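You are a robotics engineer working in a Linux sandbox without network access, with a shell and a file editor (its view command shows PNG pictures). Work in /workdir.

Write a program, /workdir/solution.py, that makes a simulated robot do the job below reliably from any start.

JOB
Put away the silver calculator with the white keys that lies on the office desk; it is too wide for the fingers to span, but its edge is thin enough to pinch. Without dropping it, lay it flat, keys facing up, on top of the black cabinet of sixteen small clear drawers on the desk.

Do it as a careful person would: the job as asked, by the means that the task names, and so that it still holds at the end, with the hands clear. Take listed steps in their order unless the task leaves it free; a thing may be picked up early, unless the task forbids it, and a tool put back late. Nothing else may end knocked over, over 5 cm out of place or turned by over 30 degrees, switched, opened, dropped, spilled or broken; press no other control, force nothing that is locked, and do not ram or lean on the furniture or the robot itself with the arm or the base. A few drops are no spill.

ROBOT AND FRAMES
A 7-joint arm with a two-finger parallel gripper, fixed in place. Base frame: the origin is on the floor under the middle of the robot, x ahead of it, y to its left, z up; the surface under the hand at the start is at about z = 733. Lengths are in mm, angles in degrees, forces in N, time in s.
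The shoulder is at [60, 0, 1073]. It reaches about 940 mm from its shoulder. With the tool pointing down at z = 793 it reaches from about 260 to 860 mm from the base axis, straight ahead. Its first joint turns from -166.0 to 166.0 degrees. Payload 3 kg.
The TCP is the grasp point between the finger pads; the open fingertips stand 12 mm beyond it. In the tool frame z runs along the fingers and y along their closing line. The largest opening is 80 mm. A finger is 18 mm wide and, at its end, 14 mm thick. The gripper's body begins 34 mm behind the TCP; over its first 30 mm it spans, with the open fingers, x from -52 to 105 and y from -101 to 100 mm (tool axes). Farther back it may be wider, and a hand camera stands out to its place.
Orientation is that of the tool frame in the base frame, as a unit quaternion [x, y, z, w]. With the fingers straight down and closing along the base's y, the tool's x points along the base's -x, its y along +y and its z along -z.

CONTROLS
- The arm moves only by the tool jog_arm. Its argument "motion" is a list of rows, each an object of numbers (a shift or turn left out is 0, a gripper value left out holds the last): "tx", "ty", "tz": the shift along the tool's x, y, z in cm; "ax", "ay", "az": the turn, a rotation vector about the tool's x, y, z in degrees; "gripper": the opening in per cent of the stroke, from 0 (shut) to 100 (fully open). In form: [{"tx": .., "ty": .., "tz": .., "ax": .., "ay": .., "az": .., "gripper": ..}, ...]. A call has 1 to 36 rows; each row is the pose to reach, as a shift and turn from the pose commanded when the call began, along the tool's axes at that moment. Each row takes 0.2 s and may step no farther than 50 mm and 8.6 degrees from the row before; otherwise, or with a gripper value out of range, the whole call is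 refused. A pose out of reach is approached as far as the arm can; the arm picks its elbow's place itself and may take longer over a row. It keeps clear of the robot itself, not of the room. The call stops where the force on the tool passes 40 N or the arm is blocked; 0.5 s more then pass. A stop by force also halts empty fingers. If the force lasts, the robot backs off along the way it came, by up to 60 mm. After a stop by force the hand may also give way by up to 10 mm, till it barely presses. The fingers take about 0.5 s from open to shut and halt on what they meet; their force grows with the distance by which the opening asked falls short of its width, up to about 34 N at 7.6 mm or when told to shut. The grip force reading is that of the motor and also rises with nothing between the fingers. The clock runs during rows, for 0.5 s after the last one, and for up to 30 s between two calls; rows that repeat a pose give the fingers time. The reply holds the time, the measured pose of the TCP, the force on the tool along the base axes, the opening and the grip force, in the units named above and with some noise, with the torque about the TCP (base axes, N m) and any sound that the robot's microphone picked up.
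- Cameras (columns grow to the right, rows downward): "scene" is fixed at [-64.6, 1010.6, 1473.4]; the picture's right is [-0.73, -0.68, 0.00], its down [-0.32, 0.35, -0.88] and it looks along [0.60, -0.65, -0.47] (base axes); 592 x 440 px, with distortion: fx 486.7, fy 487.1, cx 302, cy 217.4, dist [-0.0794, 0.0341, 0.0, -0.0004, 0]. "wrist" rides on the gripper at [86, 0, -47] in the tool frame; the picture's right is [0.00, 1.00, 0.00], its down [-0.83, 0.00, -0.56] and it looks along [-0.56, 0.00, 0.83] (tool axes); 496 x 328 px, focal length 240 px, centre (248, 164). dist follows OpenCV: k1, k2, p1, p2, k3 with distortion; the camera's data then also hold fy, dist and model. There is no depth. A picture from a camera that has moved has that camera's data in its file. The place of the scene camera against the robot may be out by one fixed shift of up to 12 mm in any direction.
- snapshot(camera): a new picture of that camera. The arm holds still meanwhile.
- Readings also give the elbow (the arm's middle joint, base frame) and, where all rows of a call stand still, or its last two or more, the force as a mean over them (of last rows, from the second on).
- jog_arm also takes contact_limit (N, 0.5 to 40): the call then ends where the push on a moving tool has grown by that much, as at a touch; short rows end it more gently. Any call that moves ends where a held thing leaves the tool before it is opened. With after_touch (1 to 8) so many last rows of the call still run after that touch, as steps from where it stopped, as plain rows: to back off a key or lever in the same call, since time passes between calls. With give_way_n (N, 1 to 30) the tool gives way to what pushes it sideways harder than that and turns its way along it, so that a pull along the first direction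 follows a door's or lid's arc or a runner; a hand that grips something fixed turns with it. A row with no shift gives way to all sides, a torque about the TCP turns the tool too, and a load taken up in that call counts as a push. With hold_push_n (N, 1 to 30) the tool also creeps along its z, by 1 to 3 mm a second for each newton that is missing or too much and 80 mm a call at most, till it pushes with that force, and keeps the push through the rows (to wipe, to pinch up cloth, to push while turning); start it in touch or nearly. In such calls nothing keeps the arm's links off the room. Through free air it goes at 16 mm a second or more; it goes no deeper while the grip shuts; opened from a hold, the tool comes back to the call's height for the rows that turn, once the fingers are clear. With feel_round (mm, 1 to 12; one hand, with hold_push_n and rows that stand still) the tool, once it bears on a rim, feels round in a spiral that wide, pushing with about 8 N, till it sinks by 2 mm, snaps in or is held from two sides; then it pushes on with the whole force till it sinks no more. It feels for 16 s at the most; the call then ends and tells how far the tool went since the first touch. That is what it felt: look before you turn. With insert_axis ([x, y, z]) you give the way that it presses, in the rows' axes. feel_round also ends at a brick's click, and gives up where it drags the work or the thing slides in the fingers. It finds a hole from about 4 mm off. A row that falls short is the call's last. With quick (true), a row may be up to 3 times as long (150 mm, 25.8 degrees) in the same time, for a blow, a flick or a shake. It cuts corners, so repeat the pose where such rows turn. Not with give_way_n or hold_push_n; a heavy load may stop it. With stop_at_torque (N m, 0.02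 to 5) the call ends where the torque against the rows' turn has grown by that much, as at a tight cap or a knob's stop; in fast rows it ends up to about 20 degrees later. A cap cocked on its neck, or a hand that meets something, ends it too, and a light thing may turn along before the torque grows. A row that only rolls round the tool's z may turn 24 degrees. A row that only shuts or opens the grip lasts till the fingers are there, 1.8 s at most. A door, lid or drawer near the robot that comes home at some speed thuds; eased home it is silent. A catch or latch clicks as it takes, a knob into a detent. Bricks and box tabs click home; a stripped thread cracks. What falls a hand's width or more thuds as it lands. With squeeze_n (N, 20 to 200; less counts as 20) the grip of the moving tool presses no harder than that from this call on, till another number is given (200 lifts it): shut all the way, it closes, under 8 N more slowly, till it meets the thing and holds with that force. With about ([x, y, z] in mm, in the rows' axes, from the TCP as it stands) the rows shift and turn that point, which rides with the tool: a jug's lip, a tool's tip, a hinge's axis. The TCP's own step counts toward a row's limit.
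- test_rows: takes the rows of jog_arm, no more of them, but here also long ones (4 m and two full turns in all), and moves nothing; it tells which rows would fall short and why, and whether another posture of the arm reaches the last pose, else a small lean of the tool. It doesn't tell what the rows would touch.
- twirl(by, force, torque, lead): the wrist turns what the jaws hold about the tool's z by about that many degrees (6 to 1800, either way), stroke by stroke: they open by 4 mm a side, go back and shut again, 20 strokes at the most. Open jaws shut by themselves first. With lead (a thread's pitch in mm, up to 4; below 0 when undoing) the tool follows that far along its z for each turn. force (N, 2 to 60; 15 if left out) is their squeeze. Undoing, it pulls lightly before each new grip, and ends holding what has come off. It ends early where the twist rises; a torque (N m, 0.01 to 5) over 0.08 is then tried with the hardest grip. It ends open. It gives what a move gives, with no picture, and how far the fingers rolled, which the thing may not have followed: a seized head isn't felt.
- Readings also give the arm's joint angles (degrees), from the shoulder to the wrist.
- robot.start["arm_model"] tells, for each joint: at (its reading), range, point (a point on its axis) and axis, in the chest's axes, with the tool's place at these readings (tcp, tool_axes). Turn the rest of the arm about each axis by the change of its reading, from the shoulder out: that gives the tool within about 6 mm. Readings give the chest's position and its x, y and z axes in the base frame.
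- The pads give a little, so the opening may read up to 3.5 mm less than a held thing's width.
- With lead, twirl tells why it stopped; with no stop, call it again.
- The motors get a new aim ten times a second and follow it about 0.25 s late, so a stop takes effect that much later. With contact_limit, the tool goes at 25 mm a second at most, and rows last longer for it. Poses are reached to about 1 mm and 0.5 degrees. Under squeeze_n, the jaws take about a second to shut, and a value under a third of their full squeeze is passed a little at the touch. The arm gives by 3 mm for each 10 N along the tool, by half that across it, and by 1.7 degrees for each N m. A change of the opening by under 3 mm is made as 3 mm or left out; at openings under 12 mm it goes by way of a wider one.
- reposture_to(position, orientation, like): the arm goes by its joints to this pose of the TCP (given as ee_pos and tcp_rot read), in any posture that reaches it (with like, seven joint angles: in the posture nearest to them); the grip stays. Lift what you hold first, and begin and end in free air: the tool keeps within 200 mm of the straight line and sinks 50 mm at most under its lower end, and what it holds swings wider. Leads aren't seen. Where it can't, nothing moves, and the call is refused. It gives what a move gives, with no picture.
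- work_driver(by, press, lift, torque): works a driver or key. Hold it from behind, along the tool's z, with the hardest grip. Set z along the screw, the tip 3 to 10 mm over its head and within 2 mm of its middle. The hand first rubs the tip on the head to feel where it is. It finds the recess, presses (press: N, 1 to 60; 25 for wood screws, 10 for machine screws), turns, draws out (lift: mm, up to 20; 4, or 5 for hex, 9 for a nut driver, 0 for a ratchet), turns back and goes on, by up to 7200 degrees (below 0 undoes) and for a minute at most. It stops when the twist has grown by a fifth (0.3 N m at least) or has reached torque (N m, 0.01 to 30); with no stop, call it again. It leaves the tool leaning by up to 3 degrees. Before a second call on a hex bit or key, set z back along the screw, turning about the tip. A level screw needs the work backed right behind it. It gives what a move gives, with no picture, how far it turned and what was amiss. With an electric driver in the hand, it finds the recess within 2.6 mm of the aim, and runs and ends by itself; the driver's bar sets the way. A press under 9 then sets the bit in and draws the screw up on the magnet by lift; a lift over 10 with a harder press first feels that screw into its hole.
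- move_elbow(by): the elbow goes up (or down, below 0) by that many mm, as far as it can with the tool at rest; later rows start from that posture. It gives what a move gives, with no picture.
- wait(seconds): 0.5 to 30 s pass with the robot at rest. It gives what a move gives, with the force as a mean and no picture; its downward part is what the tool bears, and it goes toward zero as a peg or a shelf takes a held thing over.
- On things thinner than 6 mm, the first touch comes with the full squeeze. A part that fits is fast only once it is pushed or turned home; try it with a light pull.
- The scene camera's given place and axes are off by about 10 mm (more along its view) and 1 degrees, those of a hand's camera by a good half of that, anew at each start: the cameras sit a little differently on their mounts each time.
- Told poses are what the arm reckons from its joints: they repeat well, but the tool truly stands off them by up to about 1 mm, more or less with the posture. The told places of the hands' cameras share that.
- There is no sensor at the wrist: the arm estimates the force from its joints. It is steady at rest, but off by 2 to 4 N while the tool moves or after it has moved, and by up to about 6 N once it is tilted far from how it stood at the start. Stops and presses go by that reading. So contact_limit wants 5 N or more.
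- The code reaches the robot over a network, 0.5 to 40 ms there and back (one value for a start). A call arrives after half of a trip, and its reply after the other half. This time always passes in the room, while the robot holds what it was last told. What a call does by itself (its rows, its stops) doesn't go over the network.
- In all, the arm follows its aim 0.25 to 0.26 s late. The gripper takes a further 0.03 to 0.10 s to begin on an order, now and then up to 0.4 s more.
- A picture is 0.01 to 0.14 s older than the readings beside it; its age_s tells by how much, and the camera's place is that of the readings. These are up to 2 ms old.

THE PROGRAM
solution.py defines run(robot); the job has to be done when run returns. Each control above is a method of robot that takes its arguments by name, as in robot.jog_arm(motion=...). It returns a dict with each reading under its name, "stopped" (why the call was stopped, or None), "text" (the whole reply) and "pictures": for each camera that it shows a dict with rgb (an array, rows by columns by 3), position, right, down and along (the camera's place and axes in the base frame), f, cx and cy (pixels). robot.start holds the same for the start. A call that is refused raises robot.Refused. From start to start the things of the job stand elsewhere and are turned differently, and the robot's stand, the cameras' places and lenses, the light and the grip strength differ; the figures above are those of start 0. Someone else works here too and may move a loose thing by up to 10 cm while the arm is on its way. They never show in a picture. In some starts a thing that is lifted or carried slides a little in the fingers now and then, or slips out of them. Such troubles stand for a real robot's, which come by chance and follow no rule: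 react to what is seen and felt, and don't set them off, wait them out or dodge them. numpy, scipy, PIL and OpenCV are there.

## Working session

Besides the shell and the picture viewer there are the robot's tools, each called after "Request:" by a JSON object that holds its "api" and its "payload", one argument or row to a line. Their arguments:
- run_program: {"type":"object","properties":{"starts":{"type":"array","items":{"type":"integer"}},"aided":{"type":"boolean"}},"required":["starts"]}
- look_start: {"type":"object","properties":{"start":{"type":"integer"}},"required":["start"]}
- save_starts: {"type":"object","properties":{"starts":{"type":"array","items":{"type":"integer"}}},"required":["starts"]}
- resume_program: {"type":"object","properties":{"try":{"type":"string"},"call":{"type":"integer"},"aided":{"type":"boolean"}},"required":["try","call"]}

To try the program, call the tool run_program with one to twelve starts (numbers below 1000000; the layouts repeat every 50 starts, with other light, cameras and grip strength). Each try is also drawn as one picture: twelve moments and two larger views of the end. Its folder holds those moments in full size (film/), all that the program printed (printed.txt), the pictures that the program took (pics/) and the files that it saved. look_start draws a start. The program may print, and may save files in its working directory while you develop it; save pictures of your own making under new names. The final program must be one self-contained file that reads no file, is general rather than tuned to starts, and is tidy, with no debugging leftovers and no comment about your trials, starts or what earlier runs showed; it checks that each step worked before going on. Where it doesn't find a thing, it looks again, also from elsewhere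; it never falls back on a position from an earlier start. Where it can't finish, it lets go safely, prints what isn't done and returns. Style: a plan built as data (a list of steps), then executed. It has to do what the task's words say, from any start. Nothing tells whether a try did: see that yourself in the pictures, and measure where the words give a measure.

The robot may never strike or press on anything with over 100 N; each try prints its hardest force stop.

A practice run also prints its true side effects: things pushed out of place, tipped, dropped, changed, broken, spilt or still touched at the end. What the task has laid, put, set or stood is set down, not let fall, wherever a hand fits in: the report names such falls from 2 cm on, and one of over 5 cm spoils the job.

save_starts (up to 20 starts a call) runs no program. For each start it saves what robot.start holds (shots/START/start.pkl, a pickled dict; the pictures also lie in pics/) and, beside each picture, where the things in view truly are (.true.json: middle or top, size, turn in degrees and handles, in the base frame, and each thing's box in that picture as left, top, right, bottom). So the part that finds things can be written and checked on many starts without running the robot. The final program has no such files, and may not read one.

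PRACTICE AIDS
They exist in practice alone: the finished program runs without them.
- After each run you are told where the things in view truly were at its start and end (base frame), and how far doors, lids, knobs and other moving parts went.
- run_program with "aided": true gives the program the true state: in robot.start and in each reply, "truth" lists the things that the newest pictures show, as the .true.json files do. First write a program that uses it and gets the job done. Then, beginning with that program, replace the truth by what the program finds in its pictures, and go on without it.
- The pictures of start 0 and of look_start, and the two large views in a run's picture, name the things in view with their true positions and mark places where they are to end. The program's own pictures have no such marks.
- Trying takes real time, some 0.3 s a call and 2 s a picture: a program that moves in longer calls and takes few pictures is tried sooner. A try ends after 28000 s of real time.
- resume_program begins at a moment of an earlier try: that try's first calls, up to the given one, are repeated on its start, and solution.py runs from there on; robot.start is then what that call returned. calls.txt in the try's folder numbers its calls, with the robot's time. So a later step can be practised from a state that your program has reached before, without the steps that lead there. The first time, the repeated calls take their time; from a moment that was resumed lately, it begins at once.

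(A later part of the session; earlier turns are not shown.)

Request:
{"api": "run_program", "payload": {
  "starts": [12,14,15,16,17,18,19,20,21,22],
  "aided": true
}}

```text
start 12: the program ran to its end; ended at 13 s after 50 calls; force stops 0; side effects: none; picture: runs/012_start12/film.png
truly, at the start (base frame, mm): calculator middle [-8.0, 509.0, 733.0], turned 19.0 degrees; spares cabinet top top [55.0, 891.0, 1023.0], turned 2.0 degrees; bill lamp switch middle [-204.0, 481.0, 869.0], turned to -25.0 degrees (shut -25.0, open 25.0)
truly, at the end (base frame, mm): calculator middle [-8.0, 509.0, 733.0], turned 19.0 degrees; spares cabinet top top [55.0, 891.0, 1023.0], turned 2.0 degrees; bill lamp switch middle [-204.0, 481.0, 869.0], turned to -25.0 degrees (shut -25.0, open 25.0)
truly, parts that move: bill lamp switch turns from -25 (shut) to 25 (open) degrees: -25 at the start, -25 to -25 on the way, -25 at the end
Could not find the calculator: the arm has no free way there
Could not find the calculator: the arm has no free way there
Could not find the calculator: the arm has no free way there
Could not find the calculator: the arm has no free way there
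Could not find the calculator: the arm has no free way there
Could not find the calculator: the arm has no free way there
Could not find the calculator: the arm has no free way there
Could not find the calculator: the arm has no free way there
Not done: find the calculator; calibrate the hand camera; measure the cabinet; measure the desk's edges; choose an edge of the desk; line the calculator up with the edge; push it part way over the edge; pinch its overhanging side; lift it; carry it to the cabinet; set it down across the top's front edge; push it fully onto the top

start 14: the program ran to its end; ended at 123 s after 77 calls; force stops 0; side effects: none; picture: runs/012_start14/film.png
truly, at the start (base frame, mm): calculator middle [318.0, 545.0, 739.0], turned 54.0 degrees; spares cabinet top top [738.0, 545.0, 1030.0], turned -86.0 degrees; fire extinguisher middle [782.0, 26.0, 1309.0], turned -86.0 degrees; top right spares cabinet drawer middle [742.0, 400.0, 977.0], slid to 0.0 (shut 0.0, open 125.0)
truly, at the end (base frame, mm): calculator middle [735.0, 541.0, 1039.0], turned 2.0 degrees; spares cabinet top top [738.0, 545.0, 1030.0], turned -86.0 degrees; spare knob middle [695.0, 494.0, 972.0], turned -110.0 degrees; top third spares cabinet drawer middle [736.0, 497.0, 977.0], slid to 0.0 (shut 0.0, open 125.0); top second spares cabinet drawer middle [730.0, 593.0, 977.0], slid to 0.0 (shut 0.0, open 125.0); top right spares cabinet drawer middle [742.0, 400.0, 977.0], slid to 0.0 (shut 0.0, open 125.0); top left spares cabinet drawer middle [724.0, 690.0, 977.0], slid to 0.0 (shut 0.0, open 125.0); second third spares cabinet drawer middle [736.0, 497.0, 904.0], slid to 0.0 (shut 0.0, open 125.0); second second spares cabinet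 drawer middle [730.0, 593.0, 904.0], slid to 0.0 (shut 0.0, open 125.0); hose fitting middle [682.0, 687.0, 901.0], turned -25.0 degrees; second right spares cabinet drawer middle [742.0, 400.0, 904.0], slid to 0.0 (shut 0.0, open 125.0); second left spares cabinet drawer middle [724.0, 690.0, 904.0], slid to 0.0 (shut 0.0, open 125.0); star nozzle middle [689.0, 591.0, 822.0], turned -33.0 degrees; third third spares cabinet drawer middle [736.0, 497.0, 831.0], slid to 0.0 (shut 0.0, open 125.0); third second spares cabinet drawer middle [730.0, 593.0, 831.0], slid to 0.0 (shut 0.0, open 125.0); third right spares cabinet drawer middle [742.0, 400.0, 831.0], slid to 0.0 (shut 0.0, open 125.0)
truly, parts that move: top right spares cabinet drawer slides from 0 (shut) to 125 (open) mm: 0 at the start, 0 to 0 on the way, 0 at the end; bill lamp switch turns from -25 (shut) to 25 (open) degrees: -25 at the start, -25 to -25 on the way, -25 at the end; top third spares cabinet drawer slides from 0 (shut) to 125 (open) mm: 0 at the start, 0 to 0 on the way, 0 at the end; top second spares cabinet drawer slides from 0 (shut) to 125 (open) mm: 0 at the start, 0 to 0 on the way, 0 at the end; second third spares cabinet drawer slides from 0 (shut) to 125 (open) mm: 0 at the start, 0 to 0 on the way, 0 at the end; second second spares cabinet drawer slides from 0 (shut) to 125 (open) mm: 0 at the start, 0 to 0 on the way, 0 at the end; top left spares cabinet drawer slides from 0 (shut) to 125 (open) mm: 0 at the start, 0 to 0 on the way, 0 at the end; second right spares cabinet drawer slides from 0 (shut) to 125 (open) mm: 0 at the start, 0 to 0 on the way, 0 at the end
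The calculator lies flat, keys up, on top of the cabinet.

start 15: the program ran to its end; ended at 123 s after 77 calls; force stops 0; side effects: none; picture: runs/012_start15/film.png
truly, at the start (base frame, mm): calculator middle [345.0, 391.0, 737.0], turned -32.0 degrees; spares cabinet top top [540.0, 746.0, 1027.0], turned -46.0 degrees; spare knob middle [541.0, 680.0, 970.0], turned -69.0 degrees
truly, at the end (base frame, mm): calculator middle [481.0, 803.0, 1037.0], turned -136.0 degrees; spares cabinet top top [540.0, 746.0, 1027.0], turned -46.0 degrees; top second spares cabinet drawer middle [502.0, 778.0, 975.0], slid to 0.0 (shut 0.0, open 125.0); top left spares cabinet drawer middle [435.0, 847.0, 975.0], slid to 0.0 (shut 0.0, open 125.0); spare knob middle [541.0, 680.0, 970.0], turned -69.0 degrees; top third spares cabinet drawer middle [570.0, 708.0, 975.0], slid to 0.0 (shut 0.0, open 125.0); second second spares cabinet drawer middle [502.0, 778.0, 902.0], slid to 0.0 (shut 0.0, open 125.0); second left spares cabinet drawer middle [435.0, 847.0, 902.0], slid to 0.0 (shut 0.0, open 125.0); second third spares cabinet drawer middle [570.0, 708.0, 902.0], slid to 0.0 (shut 0.0, open 125.0); top right spares cabinet drawer middle [638.0, 639.0, 975.0], slid to 0.0 (shut 0.0, open 125.0); third second spares cabinet drawer middle [502.0, 778.0, 829.0], slid to 0.0 (shut 0.0, open 125.0); third left spares cabinet drawer middle [435.0, 847.0, 829.0], slid to 0.0 (shut 0.0, open 125.0); second right spares cabinet drawer middle [638.0, 639.0, 902.0], slid to 0.0 (shut 0.0, open 125.0); third third spares cabinet drawer middle [570.0, 708.0, 829.0], slid to 0.0 (shut 0.0, open 125.0); third right spares cabinet drawer middle [638.0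, 639.0, 829.0], slid to 0.0 (shut 0.0, open 125.0); bill lamp switch middle [63.0, 659.0, 873.0], turned to -25.0 degrees (shut -25.0, open 25.0)
truly, parts that move: top third spares cabinet drawer slides from 0 (shut) to 125 (open) mm: 0 at the start, 0 to 0 on the way, 0 at the end; bill lamp switch turns from -25 (shut) to 25 (open) degrees: -25 at the start, -25 to -25 on the way, -25 at the end; top second spares cabinet drawer slides from 0 (shut) to 125 (open) mm: 0 at the start, 0 to 0 on the way, 0 at the end; top right spares cabinet drawer slides from 0 (shut) to 125 (open) mm: 0 at the start, 0 to 0 on the way, 0 at the end; second third spares cabinet drawer slides from 0 (shut) to 125 (open) mm: 0 at the start, 0 to 0 on the way, 0 at the end; second second spares cabinet drawer slides from 0 (shut) to 125 (open) mm: 0 at the start, 0 to 0 on the way, 0 at the end; second right spares cabinet drawer slides from 0 (shut) to 125 (open) mm: 0 at the start, 0 to 0 on the way, 0 at the end; top left spares cabinet drawer slides from 0 (shut) to 125 (open) mm: 0 at the start, 0 to 0 on the way, 0 at the end
The calculator lies flat, keys up, on top of the cabinet.

start 16: the program ran to its end; ended at 140 s after 89 calls; force stops 0; side effects: none; picture: runs/012_start16/film.png
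truly, at the start (base frame, mm): calculator middle [283.0, 461.0, 746.0], turned 38.0 degrees; spares cabinet top top [201.0, 833.0, 1036.0], turned -7.0 degrees; bill lamp switch middle [-114.0, 465.0, 882.0], turned to -25.0 degrees (shut -25.0, open 25.0)
truly, at the end (base frame, mm): calculator middle [279.0, 823.0, 1046.0], turned -97.0 degrees; spares cabinet top top [201.0, 833.0, 1036.0], turned -7.0 degrees; top third spares cabinet drawer middle [248.0, 822.0, 983.0], slid to 0.0 (shut 0.0, open 125.0); top right spares cabinet drawer middle [345.0, 811.0, 983.0], slid to 0.0 (shut 0.0, open 125.0); top second spares cabinet drawer middle [152.0, 834.0, 983.0], slid to 0.0 (shut 0.0, open 125.0); second third spares cabinet drawer middle [248.0, 822.0, 910.0], slid to 0.0 (shut 0.0, open 125.0); second right spares cabinet drawer middle [345.0, 811.0, 910.0], slid to 0.0 (shut 0.0, open 125.0); second second spares cabinet drawer middle [152.0, 834.0, 910.0], slid to 0.0 (shut 0.0, open 125.0); top left spares cabinet drawer middle [56.0, 845.0, 983.0], slid to 0.0 (shut 0.0, open 125.0); third third spares cabinet drawer middle [248.0, 822.0, 837.0], slid to 0.0 (shut 0.0, open 125.0); third right spares cabinet drawer middle [345.0, 811.0, 837.0], slid to 0.0 (shut 0.0, open 125.0); second left spares cabinet drawer middle [56.0, 845.0, 910.0], slid to 0.0 (shut 0.0, open 125.0); third second spares cabinet drawer middle [152.0, 834.0, 837.0], slid to 0.0 (shut 0.0, open 125.0); third left spares cabinet drawer middle [56.0, 845.0, 837.0], slid to 0.0 (shut 0.0, open 125.0); bottom third spares cabinet drawer middle [248.0, 822.0, 764.0], slid to 0.0 (shut 0.0, open 125.0); bottom right spares cabinet drawer middle [345.0, 811.0, 764.0], slid to 0.0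 (shut 0.0, open 125.0)
truly, parts that move: bill lamp switch turns from -25 (shut) to 25 (open) degrees: -25 at the start, -25 to -25 on the way, -25 at the end; top third spares cabinet drawer slides from 0 (shut) to 125 (open) mm: 0 at the start, 0 to 0 on the way, 0 at the end; top right spares cabinet drawer slides from 0 (shut) to 125 (open) mm: 0 at the start, 0 to 0 on the way, 0 at the end; top second spares cabinet drawer slides from 0 (shut) to 125 (open) mm: 0 at the start, 0 to 0 on the way, 0 at the end; second third spares cabinet drawer slides from 0 (shut) to 125 (open) mm: 0 at the start, 0 to 0 on the way, 0 at the end; second right spares cabinet drawer slides from 0 (shut) to 125 (open) mm: 0 at the start, 0 to 0 on the way, 0 at the end; second second spares cabinet drawer slides from 0 (shut) to 125 (open) mm: 0 at the start, 0 to 0 on the way, 0 at the end; top left spares cabinet drawer slides from 0 (shut) to 125 (open) mm: 0 at the start, 0 to 0 on the way, 0 at the end
Could not line the calculator up with the edge: the calculator has been moved
The calculator lies flat, keys up, on top of the cabinet.

start 17: the program ran to its end; ended at 136 s after 88 calls; force stops 0; side effects: none; picture: runs/012_start17/film.png
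truly, at the start (base frame, mm): calculator middle [371.0, 440.0, 747.0], turned -52.0 degrees; spares cabinet top top [713.0, 461.0, 1037.0], turned -95.0 degrees; fire extinguisher middle [677.0, -58.0, 1316.0], turned -95.0 degrees
truly, at the end (base frame, mm): calculator middle [711.0, 461.0, 1047.0], turned -5.0 degrees; spares cabinet top top [713.0, 461.0, 1037.0], turned -95.0 degrees; top third spares cabinet drawer middle [703.0, 413.0, 984.0], slid to 0.0 (shut 0.0, open 125.0); top second spares cabinet drawer middle [712.0, 510.0, 984.0], slid to 0.0 (shut 0.0, open 125.0); top right spares cabinet drawer middle [695.0, 317.0, 984.0], slid to 0.0 (shut 0.0, open 125.0); top left spares cabinet drawer middle [721.0, 607.0, 984.0], slid to 0.0 (shut 0.0, open 125.0); second third spares cabinet drawer middle [703.0, 413.0, 911.0], slid to 0.0 (shut 0.0, open 125.0); second second spares cabinet drawer middle [712.0, 510.0, 911.0], slid to 0.0 (shut 0.0, open 125.0); hose fitting middle [679.0, 610.0, 908.0], turned -34.0 degrees; second right spares cabinet drawer middle [695.0, 317.0, 911.0], slid to 0.0 (shut 0.0, open 125.0); second left spares cabinet drawer middle [721.0, 607.0, 911.0], slid to 0.0 (shut 0.0, open 125.0); star nozzle middle [671.0, 514.0, 829.0], turned -42.0 degrees; third third spares cabinet drawer middle [703.0, 413.0, 838.0], slid to 0.0 (shut 0.0, open 125.0); third second spares cabinet drawer middle [712.0, 510.0, 838.0], slid to 0.0 (shut 0.0, open 125.0); third right spares cabinet drawer middle [695.0, 317.0, 838.0], slid to 0.0 (shut 0.0, open 125.0); third left spares cabinet drawer middle [721.0, 607.0, 838.0], slid to 0.0 (shut 0.0, open 125.0)
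truly, parts that move: bill lamp switch turns from -25 (shut) to 25 (open) degrees: -25 at the start, -25 to -25 on the way, -25 at the end; top third spares cabinet drawer slides from 0 (shut) to 125 (open) mm: 0 at the start, 0 to 0 on the way, 0 at the end; top second spares cabinet drawer slides from 0 (shut) to 125 (open) mm: 0 at the start, 0 to 0 on the way, 0 at the end; top right spares cabinet drawer slides from 0 (shut) to 125 (open) mm: 0 at the start, 0 to 0 on the way, 0 at the end; second third spares cabinet drawer slides from 0 (shut) to 125 (open) mm: 0 at the start, 0 to 0 on the way, 0 at the end; second second spares cabinet drawer slides from 0 (shut) to 125 (open) mm: 0 at the start, 0 to 0 on the way, 0 at the end; top left spares cabinet drawer slides from 0 (shut) to 125 (open) mm: 0 at the start, 0 to 0 on the way, 0 at the end; second right spares cabinet drawer slides from 0 (shut) to 125 (open) mm: 0 at the start, 0 to 0 on the way, 0 at the end
Could not line the calculator up with the edge: the calculator has been moved
The calculator lies flat, keys up, on top of the cabinet.

start 18: the program ran to its end; ended at 148 s after 88 calls; force stops 0; side effects: none; picture: runs/012_start18/film.png
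truly, at the start (base frame, mm): calculator middle [140.0, 597.0, 730.0], turned 136.0 degrees; spares cabinet top top [684.0, 545.0, 1020.0], turned -85.0 degrees; fire extinguisher middle [737.0, 27.0, 1299.0], turned -85.0 degrees
truly, at the end (base frame, mm): calculator middle [682.0, 544.0, 1030.0], turned -175.0 degrees; spares cabinet top top [684.0, 545.0, 1020.0], turned -85.0 degrees; spare knob middle [643.0, 493.0, 963.0], turned -109.0 degrees; top third spares cabinet drawer middle [683.0, 496.0, 968.0], slid to 0.0 (shut 0.0, open 125.0); top second spares cabinet drawer middle [675.0, 593.0, 968.0], slid to 0.0 (shut 0.0, open 125.0); top right spares cabinet drawer middle [691.0, 400.0, 968.0], slid to 0.0 (shut 0.0, open 125.0); top left spares cabinet drawer middle [668.0, 690.0, 968.0], slid to 0.0 (shut 0.0, open 125.0); second third spares cabinet drawer middle [683.0, 496.0, 895.0], slid to 0.0 (shut 0.0, open 125.0); second second spares cabinet drawer middle [675.0, 593.0, 895.0], slid to 0.0 (shut 0.0, open 125.0); hose fitting middle [626.0, 686.0, 892.0], turned -24.0 degrees; second right spares cabinet drawer middle [691.0, 400.0, 895.0], slid to 0.0 (shut 0.0, open 125.0); second left spares cabinet drawer middle [668.0, 690.0, 895.0], slid to 0.0 (shut 0.0, open 125.0); star nozzle middle [634.0, 590.0, 813.0], turned -32.0 degrees; third third spares cabinet drawer middle [683.0, 496.0, 822.0], slid to 0.0 (shut 0.0, open 125.0); third second spares cabinet drawer middle [675.0, 593.0, 822.0], slid to 0.0 (shut 0.0, open 125.0); third right spares cabinet drawer middle [691.0, 400.0, 822.0], slid to 0.0 (shut 0.0, open 125.0)
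truly, parts that move: bill lamp switch turns from -25 (shut) to 25 (open) degrees: -25 at the start, -25 to -25 on the way, -25 at the end; top third spares cabinet drawer slides from 0 (shut) to 125 (open) mm: 0 at the start, 0 to 0 on the way, 0 at the end; top second spares cabinet drawer slides from 0 (shut) to 125 (open) mm: 0 at the start, 0 to 0 on the way, 0 at the end; top right spares cabinet drawer slides from 0 (shut) to 125 (open) mm: 0 at the start, 0 to 0 on the way, 0 at the end; second third spares cabinet drawer slides from 0 (shut) to 125 (open) mm: 0 at the start, 0 to 0 on the way, 0 at the end; top left spares cabinet drawer slides from 0 (shut) to 125 (open) mm: 0 at the start, 0 to 0 on the way, 0 at the end; second second spares cabinet drawer slides from 0 (shut) to 125 (open) mm: 0 at the start, 0 to 0 on the way, 0 at the end; top office desk drawer slides from 0 (shut) to 525 (open) mm: 0 at the start, 0 to 0 on the way, 0 at the end
Could not line the calculator up with the edge: the calculator has been moved
The calculator lies flat, keys up, on top of the cabinet.

start 19: the program ran to its end; ended at 133 s after 78 calls; force stops 0; side effects: none; picture: runs/012_start19/film.png
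truly, at the start (base frame, mm): calculator middle [390.0, -230.0, 739.0], turned 39.0 degrees; spares cabinet top top [873.0, -85.0, 1029.0], turned -92.0 degrees; bill lamp switch middle [478.0, 196.0, 875.0], turned to -25.0 degrees (shut -25.0, open 25.0)
truly, at the end (base frame, mm): calculator middle [868.0, -164.0, 1039.0], turned -3.0 degrees; spares cabinet top top [873.0, -85.0, 1029.0], turned -92.0 degrees; spare knob middle [826.0, -132.0, 972.0], turned -115.0 degrees; top third spares cabinet drawer middle [866.0, -134.0, 977.0], slid to 0.0 (shut 0.0, open 125.0); top right spares cabinet drawer middle [864.0, -231.0, 977.0], slid to 0.0 (shut 0.0, open 125.0); top second spares cabinet drawer middle [869.0, -37.0, 977.0], slid to 0.0 (shut 0.0, open 125.0); second third spares cabinet drawer middle [866.0, -134.0, 904.0], slid to 0.0 (shut 0.0, open 125.0); rubber foot middle [843.0, -230.0, 895.0], turned -61.0 degrees; second right spares cabinet drawer middle [864.0, -231.0, 904.0], slid to 0.0 (shut 0.0, open 125.0); second second spares cabinet drawer middle [869.0, -37.0, 904.0], slid to 0.0 (shut 0.0, open 125.0); top left spares cabinet drawer middle [872.0, 60.0, 977.0], slid to 0.0 (shut 0.0, open 125.0); third third spares cabinet drawer middle [866.0, -134.0, 831.0], slid to 0.0 (shut 0.0, open 125.0); third right spares cabinet drawer middle [864.0, -231.0, 831.0], slid to 0.0 (shut 0.0, open 125.0); second left spares cabinet drawer middle [872.0, 60.0, 904.0], slid to 0.0 (shut 0.0, open 125.0); star nozzle middle [828.0, -35.0, 822.0], turned -38.0 degrees; third second spares cabinet drawer middle [869.0, -37.0, 831.0], slid to 0.0 (shut 0.0, open 125.0)
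truly, parts that move: bill lamp switch turns from -25 (shut) to 25 (open) degrees: -25 at the start, -25 to -25 on the way, -25 at the end; top third spares cabinet drawer slides from 0 (shut) to 125 (open) mm: 0 at the start, 0 to 0 on the way, 0 at the end; top right spares cabinet drawer slides from 0 (shut) to 125 (open) mm: 0 at the start, 0 to 0 on the way, 0 at the end; top second spares cabinet drawer slides from 0 (shut) to 125 (open) mm: 0 at the start, 0 to 0 on the way, 0 at the end; second third spares cabinet drawer slides from 0 (shut) to 125 (open) mm: 0 at the start, 0 to 0 on the way, 0 at the end; second right spares cabinet drawer slides from 0 (shut) to 125 (open) mm: 0 at the start, 0 to 0 on the way, 0 at the end; second second spares cabinet drawer slides from 0 (shut) to 125 (open) mm: 0 at the start, 0 to 0 on the way, 0 at the end; top left spares cabinet drawer slides from 0 (shut) to 125 (open) mm: 0 at the start, 0 to 0 on the way, 0 at the end
The calculator lies flat, keys up, on top of the cabinet.

start 20: the program ran to its end; ended at 156 s after 92 calls; force stops 2, the hardest at 43 N; side effects: none; picture: runs/012_start20/film.png
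truly, at the start (base frame, mm): calculator middle [266.0, 355.0, 745.0], turned 156.0 degrees; spares cabinet top top [94.0, 876.0, 1035.0], turned -2.0 degrees
truly, at the end (base frame, mm): calculator middle [173.0, 872.0, 1045.0], turned 88.0 degrees; spares cabinet top top [94.0, 876.0, 1035.0], turned -2.0 degrees; spare knob middle [141.0, 829.0, 977.0], turned -26.0 degrees; top third spares cabinet drawer middle [142.0, 870.0, 983.0], slid to 0.0 (shut 0.0, open 125.0); top right spares cabinet drawer middle [239.0, 866.0, 983.0], slid to 0.0 (shut 0.0, open 125.0); top second spares cabinet drawer middle [45.0, 873.0, 983.0], slid to 0.0 (shut 0.0, open 125.0); second third spares cabinet drawer middle [142.0, 870.0, 910.0], slid to 0.0 (shut 0.0, open 125.0); second right spares cabinet drawer middle [239.0, 866.0, 910.0], slid to 0.0 (shut 0.0, open 125.0); second second spares cabinet drawer middle [45.0, 873.0, 910.0], slid to 0.0 (shut 0.0, open 125.0); top left spares cabinet drawer middle [-52.0, 876.0, 983.0], slid to 0.0 (shut 0.0, open 125.0); third third spares cabinet drawer middle [142.0, 870.0, 837.0], slid to 0.0 (shut 0.0, open 125.0); hose fitting middle [-53.0, 834.0, 906.0], turned 59.0 degrees; third right spares cabinet drawer middle [239.0, 866.0, 837.0], slid to 0.0 (shut 0.0, open 125.0); second left spares cabinet drawer middle [-52.0, 876.0, 910.0], slid to 0.0 (shut 0.0, open 125.0); star nozzle middle [43.0, 832.0, 827.0], turned 52.0 degrees; third second spares cabinet drawer middle [45.0, 873.0, 837.0], slid to 0.0 (shut 0.0, open 125.0)
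truly, parts that move: top third spares cabinet drawer slides from 0 (shut) to 125 (open) mm: 0 at the start, 0 to 0 on the way, 0 at the end; top right spares cabinet drawer slides from 0 (shut) to 125 (open) mm: 0 at the start, 0 to 0 on the way, 0 at the end; top second spares cabinet drawer slides from 0 (shut) to 125 (open) mm: 0 at the start, 0 to 0 on the way, 0 at the end; bill lamp switch turns from -25 (shut) to 25 (open) degrees: -25 at the start, -25 to -25 on the way, -25 at the end; second third spares cabinet drawer slides from 0 (shut) to 125 (open) mm: 0 at the start, 0 to 0 on the way, 0 at the end; second right spares cabinet drawer slides from 0 (shut) to 125 (open) mm: 0 at the start, 0 to 0 on the way, 0 at the end; second second spares cabinet drawer slides from 0 (shut) to 125 (open) mm: 0 at the start, 0 to 0 on the way, 0 at the end; top left spares cabinet drawer slides from 0 (shut) to 125 (open) mm: 0 at the start, 0 to 0 on the way, 0 at the end
The calculator lies flat, keys up, on top of the cabinet.

start 21: the program ran to its end; ended at 121 s after 77 calls; force stops 0; side effects: none; picture: runs/012_start21/film.png
truly, at the start (base frame, mm): calculator middle [371.0, 474.0, 732.0], turned 39.0 degrees; spares cabinet top top [722.0, 433.0, 1022.0], turned -97.0 degrees
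truly, at the end (base frame, mm): calculator middle [721.0, 433.0, 1032.0], turned -7.0 degrees; spares cabinet top top [722.0, 433.0, 1022.0], turned -97.0 degrees; top third spares cabinet drawer middle [712.0, 386.0, 970.0], slid to 0.0 (shut 0.0, open 125.0); top second spares cabinet drawer middle [723.0, 482.0, 970.0], slid to 0.0 (shut 0.0, open 125.0); top right spares cabinet drawer middle [700.0, 289.0, 970.0], slid to 0.0 (shut 0.0, open 125.0); top left spares cabinet drawer middle [734.0, 578.0, 970.0], slid to 0.0 (shut 0.0, open 125.0); second third spares cabinet drawer middle [712.0, 386.0, 897.0], slid to 0.0 (shut 0.0, open 125.0); second second spares cabinet drawer middle [723.0, 482.0, 897.0], slid to 0.0 (shut 0.0, open 125.0); second right spares cabinet drawer middle [700.0, 289.0, 897.0], slid to 0.0 (shut 0.0, open 125.0); second left spares cabinet drawer middle [734.0, 578.0, 897.0], slid to 0.0 (shut 0.0, open 125.0); third third spares cabinet drawer middle [712.0, 386.0, 824.0], slid to 0.0 (shut 0.0, open 125.0); third second spares cabinet drawer middle [723.0, 482.0, 824.0], slid to 0.0 (shut 0.0, open 125.0); third right spares cabinet drawer middle [700.0, 289.0, 824.0], slid to 0.0 (shut 0.0, open 125.0); third left spares cabinet drawer middle [734.0, 578.0, 824.0], slid to 0.0 (shut 0.0, open 125.0); bottom third spares cabinet drawer middle [712.0, 386.0, 751.0], slid to 0.0 (shut 0.0, open 125.0); bottom second spares cabinet drawer middle [723.0, 482.0, 751.0], slid to 0.0 (shut 0.0, open 125.0)
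truly, parts that move: bill lamp switch turns from -25 (shut) to 25 (open) degrees: -25 at the start, -25 to -25 on the way, -25 at the end; top third spares cabinet drawer slides from 0 (shut) to 125 (open) mm: 0 at the start, 0 to 0 on the way, 0 at the end; top second spares cabinet drawer slides from 0 (shut) to 125 (open) mm: 0 at the start, 0 to 0 on the way, 0 at the end; top right spares cabinet drawer slides from 0 (shut) to 125 (open) mm: 0 at the start, 0 to 0 on the way, 0 at the end; second third spares cabinet drawer slides from 0 (shut) to 125 (open) mm: 0 at the start, 0 to 0 on the way, 0 at the end; second second spares cabinet drawer slides from 0 (shut) to 125 (open) mm: 0 at the start, 0 to 0 on the way, 0 at the end; top left spares cabinet drawer slides from 0 (shut) to 125 (open) mm: 0 at the start, 0 to 0 on the way, 0 at the end; second right spares cabinet drawer slides from 0 (shut) to 125 (open) mm: 0 at the start, 0 to 0 on the way, 0 at the end
The calculator lies flat, keys up, on top of the cabinet.

start 22: the program ran to its end; ended at 151 s after 89 calls; force stops 0; side effects: none; picture: runs/012_start22/film.png
truly, at the start (base frame, mm): calculator middle [205.0, 395.0, 742.0], turned 138.0 degrees; spares cabinet top top [62.0, 886.0, 1032.0], turned -1.0 degrees; bill lamp switch middle [-213.0, 487.0, 878.0], turned to -25.0 degrees (shut -25.0, open 25.0)
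truly, at the end (base frame, mm): calculator middle [141.0, 882.0, 1042.0], turned 88.0 degrees; spares cabinet top top [62.0, 886.0, 1032.0], turned -1.0 degrees; spare knob middle [109.0, 840.0, 975.0], turned -24.0 degrees; top third spares cabinet drawer middle [110.0, 880.0, 980.0], slid to 0.0 (shut 0.0, open 125.0); top right spares cabinet drawer middle [207.0, 879.0, 980.0], slid to 0.0 (shut 0.0, open 125.0); top second spares cabinet drawer middle [13.0, 881.0, 980.0], slid to 0.0 (shut 0.0, open 125.0); second third spares cabinet drawer middle [110.0, 880.0, 907.0], slid to 0.0 (shut 0.0, open 125.0); second right spares cabinet drawer middle [207.0, 879.0, 907.0], slid to 0.0 (shut 0.0, open 125.0); second second spares cabinet drawer middle [13.0, 881.0, 907.0], slid to 0.0 (shut 0.0, open 125.0); top left spares cabinet drawer middle [-84.0, 883.0, 980.0], slid to 0.0 (shut 0.0, open 125.0); third third spares cabinet drawer middle [110.0, 880.0, 834.0], slid to 0.0 (shut 0.0, open 125.0); third right spares cabinet drawer middle [207.0, 879.0, 834.0], slid to 0.0 (shut 0.0, open 125.0); second left spares cabinet drawer middle [-84.0, 883.0, 907.0], slid to 0.0 (shut 0.0, open 125.0); star nozzle middle [12.0, 840.0, 825.0], turned 53.0 degrees; third second spares cabinet drawer middle [13.0, 881.0, 834.0], slid to 0.0 (shut 0.0, open 125.0); third left spares cabinet drawer middle [-84.0, 883.0, 834.0], slid to 0.0 (shut 0.0, open 125.0)
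truly, parts that move: bill lamp switch turns from -25 (shut) to 25 (open) degrees: -25 at the start, -25 to -25 on the way, -25 at the end; top third spares cabinet drawer slides from 0 (shut) to 125 (open) mm: 0 at the start, 0 to 0 on the way, 0 at the end; top right spares cabinet drawer slides from 0 (shut) to 125 (open) mm: 0 at the start, 0 to 0 on the way, 0 at the end; top second spares cabinet drawer slides from 0 (shut) to 125 (open) mm: 0 at the start, 0 to 0 on the way, 0 at the end; second third spares cabinet drawer slides from 0 (shut) to 125 (open) mm: 0 at the start, 0 to 0 on the way, 0 at the end; second right spares cabinet drawer slides from 0 (shut) to 125 (open) mm: 0 at the start, 0 to 0 on the way, 0 at the end; second second spares cabinet drawer slides from 0 (shut) to 125 (open) mm: 0 at the start, 0 to 0 on the way, 0 at the end; top left spares cabinet drawer slides from 0 (shut) to 125 (open) mm: 0 at the start, 0 to 0 on the way, 0 at the end
Could not line the calculator up with the edge: the calculator has been moved
The calculator lies flat, keys up, on top of the cabinet.
```

```bash
cd /workdir && head -11 runs/012_start12/log.txt | tr -s ' '| cut -c1-150; grep -B4 -A4 'passed its limit' runs/012_start20/log.txt | tr -s ' ' | cut -c1-200; grep -h inhand runs/012_start*/log.txt | awk 'NR%3==0' | tr -s ' '; grep -c REFUSED runs/012*/log.txt | sed 's/runs.012_//;s/.log.txt//' | tr '\n' ' '
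```

```text
> find the cabinet
 match cab 0.91 [ 53.9 897.5 725.4] 1.4
 cab err [ 0.9 -6.6 -2.4] -0.6
> find the calculator
 REFUSED reposture_to it found no way there; nothing moved [ 142.4 524.6 1098.7] [ 96. 20. -18. 87. 4. 108. -4.]
 REFUSED reposture_to it found no way there; nothing moved [ 142.4 524.6 1098.7] [ 54. 22. 33. 86. -8. 109. 7.]
 REFUSED reposture_to it found no way there; nothing moved [-202.1 305. 1412.3] [ 64. -27. 42. 84. 20. 116. 111.]
 REFUSED reposture_to it found no way there; nothing moved [ 142.4 524.6 1098.7] [125. 30. -57. 86. 17. 111. -15.]
 REFUSED reposture_to it found no way there; nothing moved [-332.5 456.7 1292.3] [ 98. 77. 142. 65. -102. 142. -197.]
 REFUSED reposture_to it found no way there; nothing moved [-202.1 305. 1412.3] [ 69. 58. 142. 78. -54. 140. -180.]
 TROUBLE the arm has no free way there
 jog_arm 42.4 [267.4, 355.8, 914.8] F [-0.2, 0.4, 0.2] op 44.8 0.0 q [ 64 2 -4 139 0 59 0] 
 reposture_to 46.9 [251.4, 323.2, 796.2] F [1.0, -1.8, 0.3] op 44.8 0.1 q [ -4 21 51 155 -56 20 -148] 
 jog_arm 48.4 [252.8, 323.4, 769.6] F [1.1, -0.1, 0.8] op 44.8 0.1 q [ 3 27 42 152 -67 19 -140] 
 match calc 0.71 [263.8 354. 736.1] 157.3
 jog_arm 53.2 [252.1, 323.1, 765.9] F [0.3, -0.2, -0.6] op 44.8 0.1 q [ 4 27 41 151 -68 19 -139] stopped in row 16: the force on the tool passed its limit at 43 N (the readings are from after the stop
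 jog_arm 54.0 [252.4, 323.6, 765.8] F [0.4, 0.0, 0.7] op 44.8 0.1 q [ 4 27 41 151 -68 19 -139] stopped in row 2: the force on the tool passed its limit at 40 N (the readings are from after the stop); 
 jog_arm 55.1 [252.6, 322.5, 835.6] F [0.3, 0.6, 0.2] op 44.8 0.1 q [ -23 14 73 158 -38 22 -161] 
 reposture_to 60.1 [267.0, 346.0, 915.2] F [1.3, 0.4, -0.2] op 44.8 0.1 q [-28 21 87 140 -22 63 18] 
 match calc 0.94 [265.3 355.3 736.1] 157.2
 reposture_to 66.2 [252.3, 323.7, 795.6] F [1.1, -0.3, 0.8] op 44.8 0.0 q [ -30 54 73 151 -85 51 -134] 
 inhand [ 0.5 -1.2 35.3] yaw 1 tilt 1
 inhand [ 0.4 1.4 34.8] yaw 0 tilt 1
 inhand [ 1.3 1.3 36.9] yaw 0 tilt 15
 inhand [ 0.4 1.1 34.6] yaw 0 tilt 1
 inhand [-0.2 1.5 36.5] yaw -1 tilt 1
 inhand [-0.6 2.8 35.8] yaw 0 tilt 16
 inhand [-0.3 1. 36.2] yaw 0 tilt 25
 inhand [-0.6 2.1 35.3] yaw 0 tilt 0
 inhand [ 0.1 1.8 35. ] yaw 0 tilt 25
start12:48 start14:0 start15:0 start16:0 start17:0 start18:0 start19:0 start20:0 start21:0 start22:0 
```

```bash
cd /workdir && grep -E ' (48.4|49\.[0-9]|53.2) s' runs/012_start20/calls.txt; grep -m1 'passed its limit' runs/012_start20/log.txt | cut -c100-; cat dev/main.py > solution.py && cat >> solution.py <<'EOF'

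def run(robot):
    def show(tag,r): print(tag,r['time'],r['ee_pos'][2],r['wrist_force'][2],(r['stopped'] or '')[11:66])
    for k in range(12):
        r=robot.jog_arm(motion=[dict(tz=0.05)]*2); show(k,r)
    for sp in (0.02,0.08,0.2,0.4):
        r=robot.jog_arm(motion=[dict(tz=-0.3)]*2)
        r=robot.jog_arm(motion=[dict(tz=sp*(k+1)) for k in range(min(36,int(0.8/sp)))],contact_limit=5); show(sp,r)
    for k in range(2):
        r=robot.jog_arm(motion=[dict(tz=0)]*8,hold_push_n=8); show('hold',r)
EOF
```

```text
30 48.4 s jog_arm
31 49.5 s wait
32 49.5 s snapshot
33 53.2 s jog_arm
8   19 -139] stopped in row 16: the force on the tool passed its limit at 43 N (the readings are from after the stop); the commanded pose is now the measured one 
```

Request:
{"api": "resume_program", "payload": {
  "try": "012_start20",
  "call": 32,
  "aided": true
}}

```text
start 20: the program ran to its end; ended at 73 s after 22 calls; force stops 2, the hardest at 40 N; side effects: calculator is still touched; picture: runs/013_start20/film.png
truly, at the start (base frame, mm): calculator middle [266.0, 355.0, 745.0], turned 156.0 degrees; spares cabinet top top [94.0, 876.0, 1035.0], turned -2.0 degrees
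truly, at the end (base frame, mm): calculator middle [266.0, 356.0, 745.0], turned 156.0 degrees; spares cabinet top top [94.0, 876.0, 1035.0], turned -2.0 degrees; top office desk drawer middle [127.0, 516.0, 604.0], slid to 0.0 (shut 0.0, open 525.0)
truly, parts that move: top third spares cabinet drawer slides from 0 (shut) to 125 (open) mm: 0 at the start, 0 to 0 on the way, 0 at the end; top right spares cabinet drawer slides from 0 (shut) to 125 (open) mm: 0 at the start, 0 to 0 on the way, 0 at the end; top second spares cabinet drawer slides from 0 (shut) to 125 (open) mm: 0 at the start, 0 to 0 on the way, 0 at the end; bill lamp switch turns from -25 (shut) to 25 (open) degrees: -25 at the start, -25 to -25 on the way, -25 at the end; second third spares cabinet drawer slides from 0 (shut) to 125 (open) mm: 0 at the start, 0 to 0 on the way, 0 at the end; second right spares cabinet drawer slides from 0 (shut) to 125 (open) mm: 0 at the start, 0 to 0 on the way, 0 at the end; second second spares cabinet drawer slides from 0 (shut) to 125 (open) mm: 0 at the start, 0 to 0 on the way, 0 at the end; top left spares cabinet drawer slides from 0 (shut) to 125 (open) mm: 0 at the start, 0 to 0 on the way, 0 at the end
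0 50.4 769.8 1.0 
1 51.3 768.9 1.0 
2 52.2 768.9 1.1 
3 53.1 768.0 1.1 
4 54.0 768.0 1.3 
5 54.9 766.9 0.9 
6 55.8 766.9 1.0 
7 56.7 765.8 0.9 
8 57.6 765.8 1.1 
9 58.5 765.5 3.8 
10 59.5 765.5 4.0 
11 60.4 765.5 8.4 
0.02 62.3 766.0 1.0 row 4: the force on the tool passed its limit at 40 N (
0.08 64.9 766.0 0.9 row 6: the force on the tool changed by as much as was 
0.2 67.0 765.8 4.1 row 3: the force on the tool changed by as much as was 
0.4 69.0 766.1 0.6 row 2: the force on the tool changed by as much as was 
hold 71.1 765.7 7.5 
hold 73.2 765.7 7.6
```

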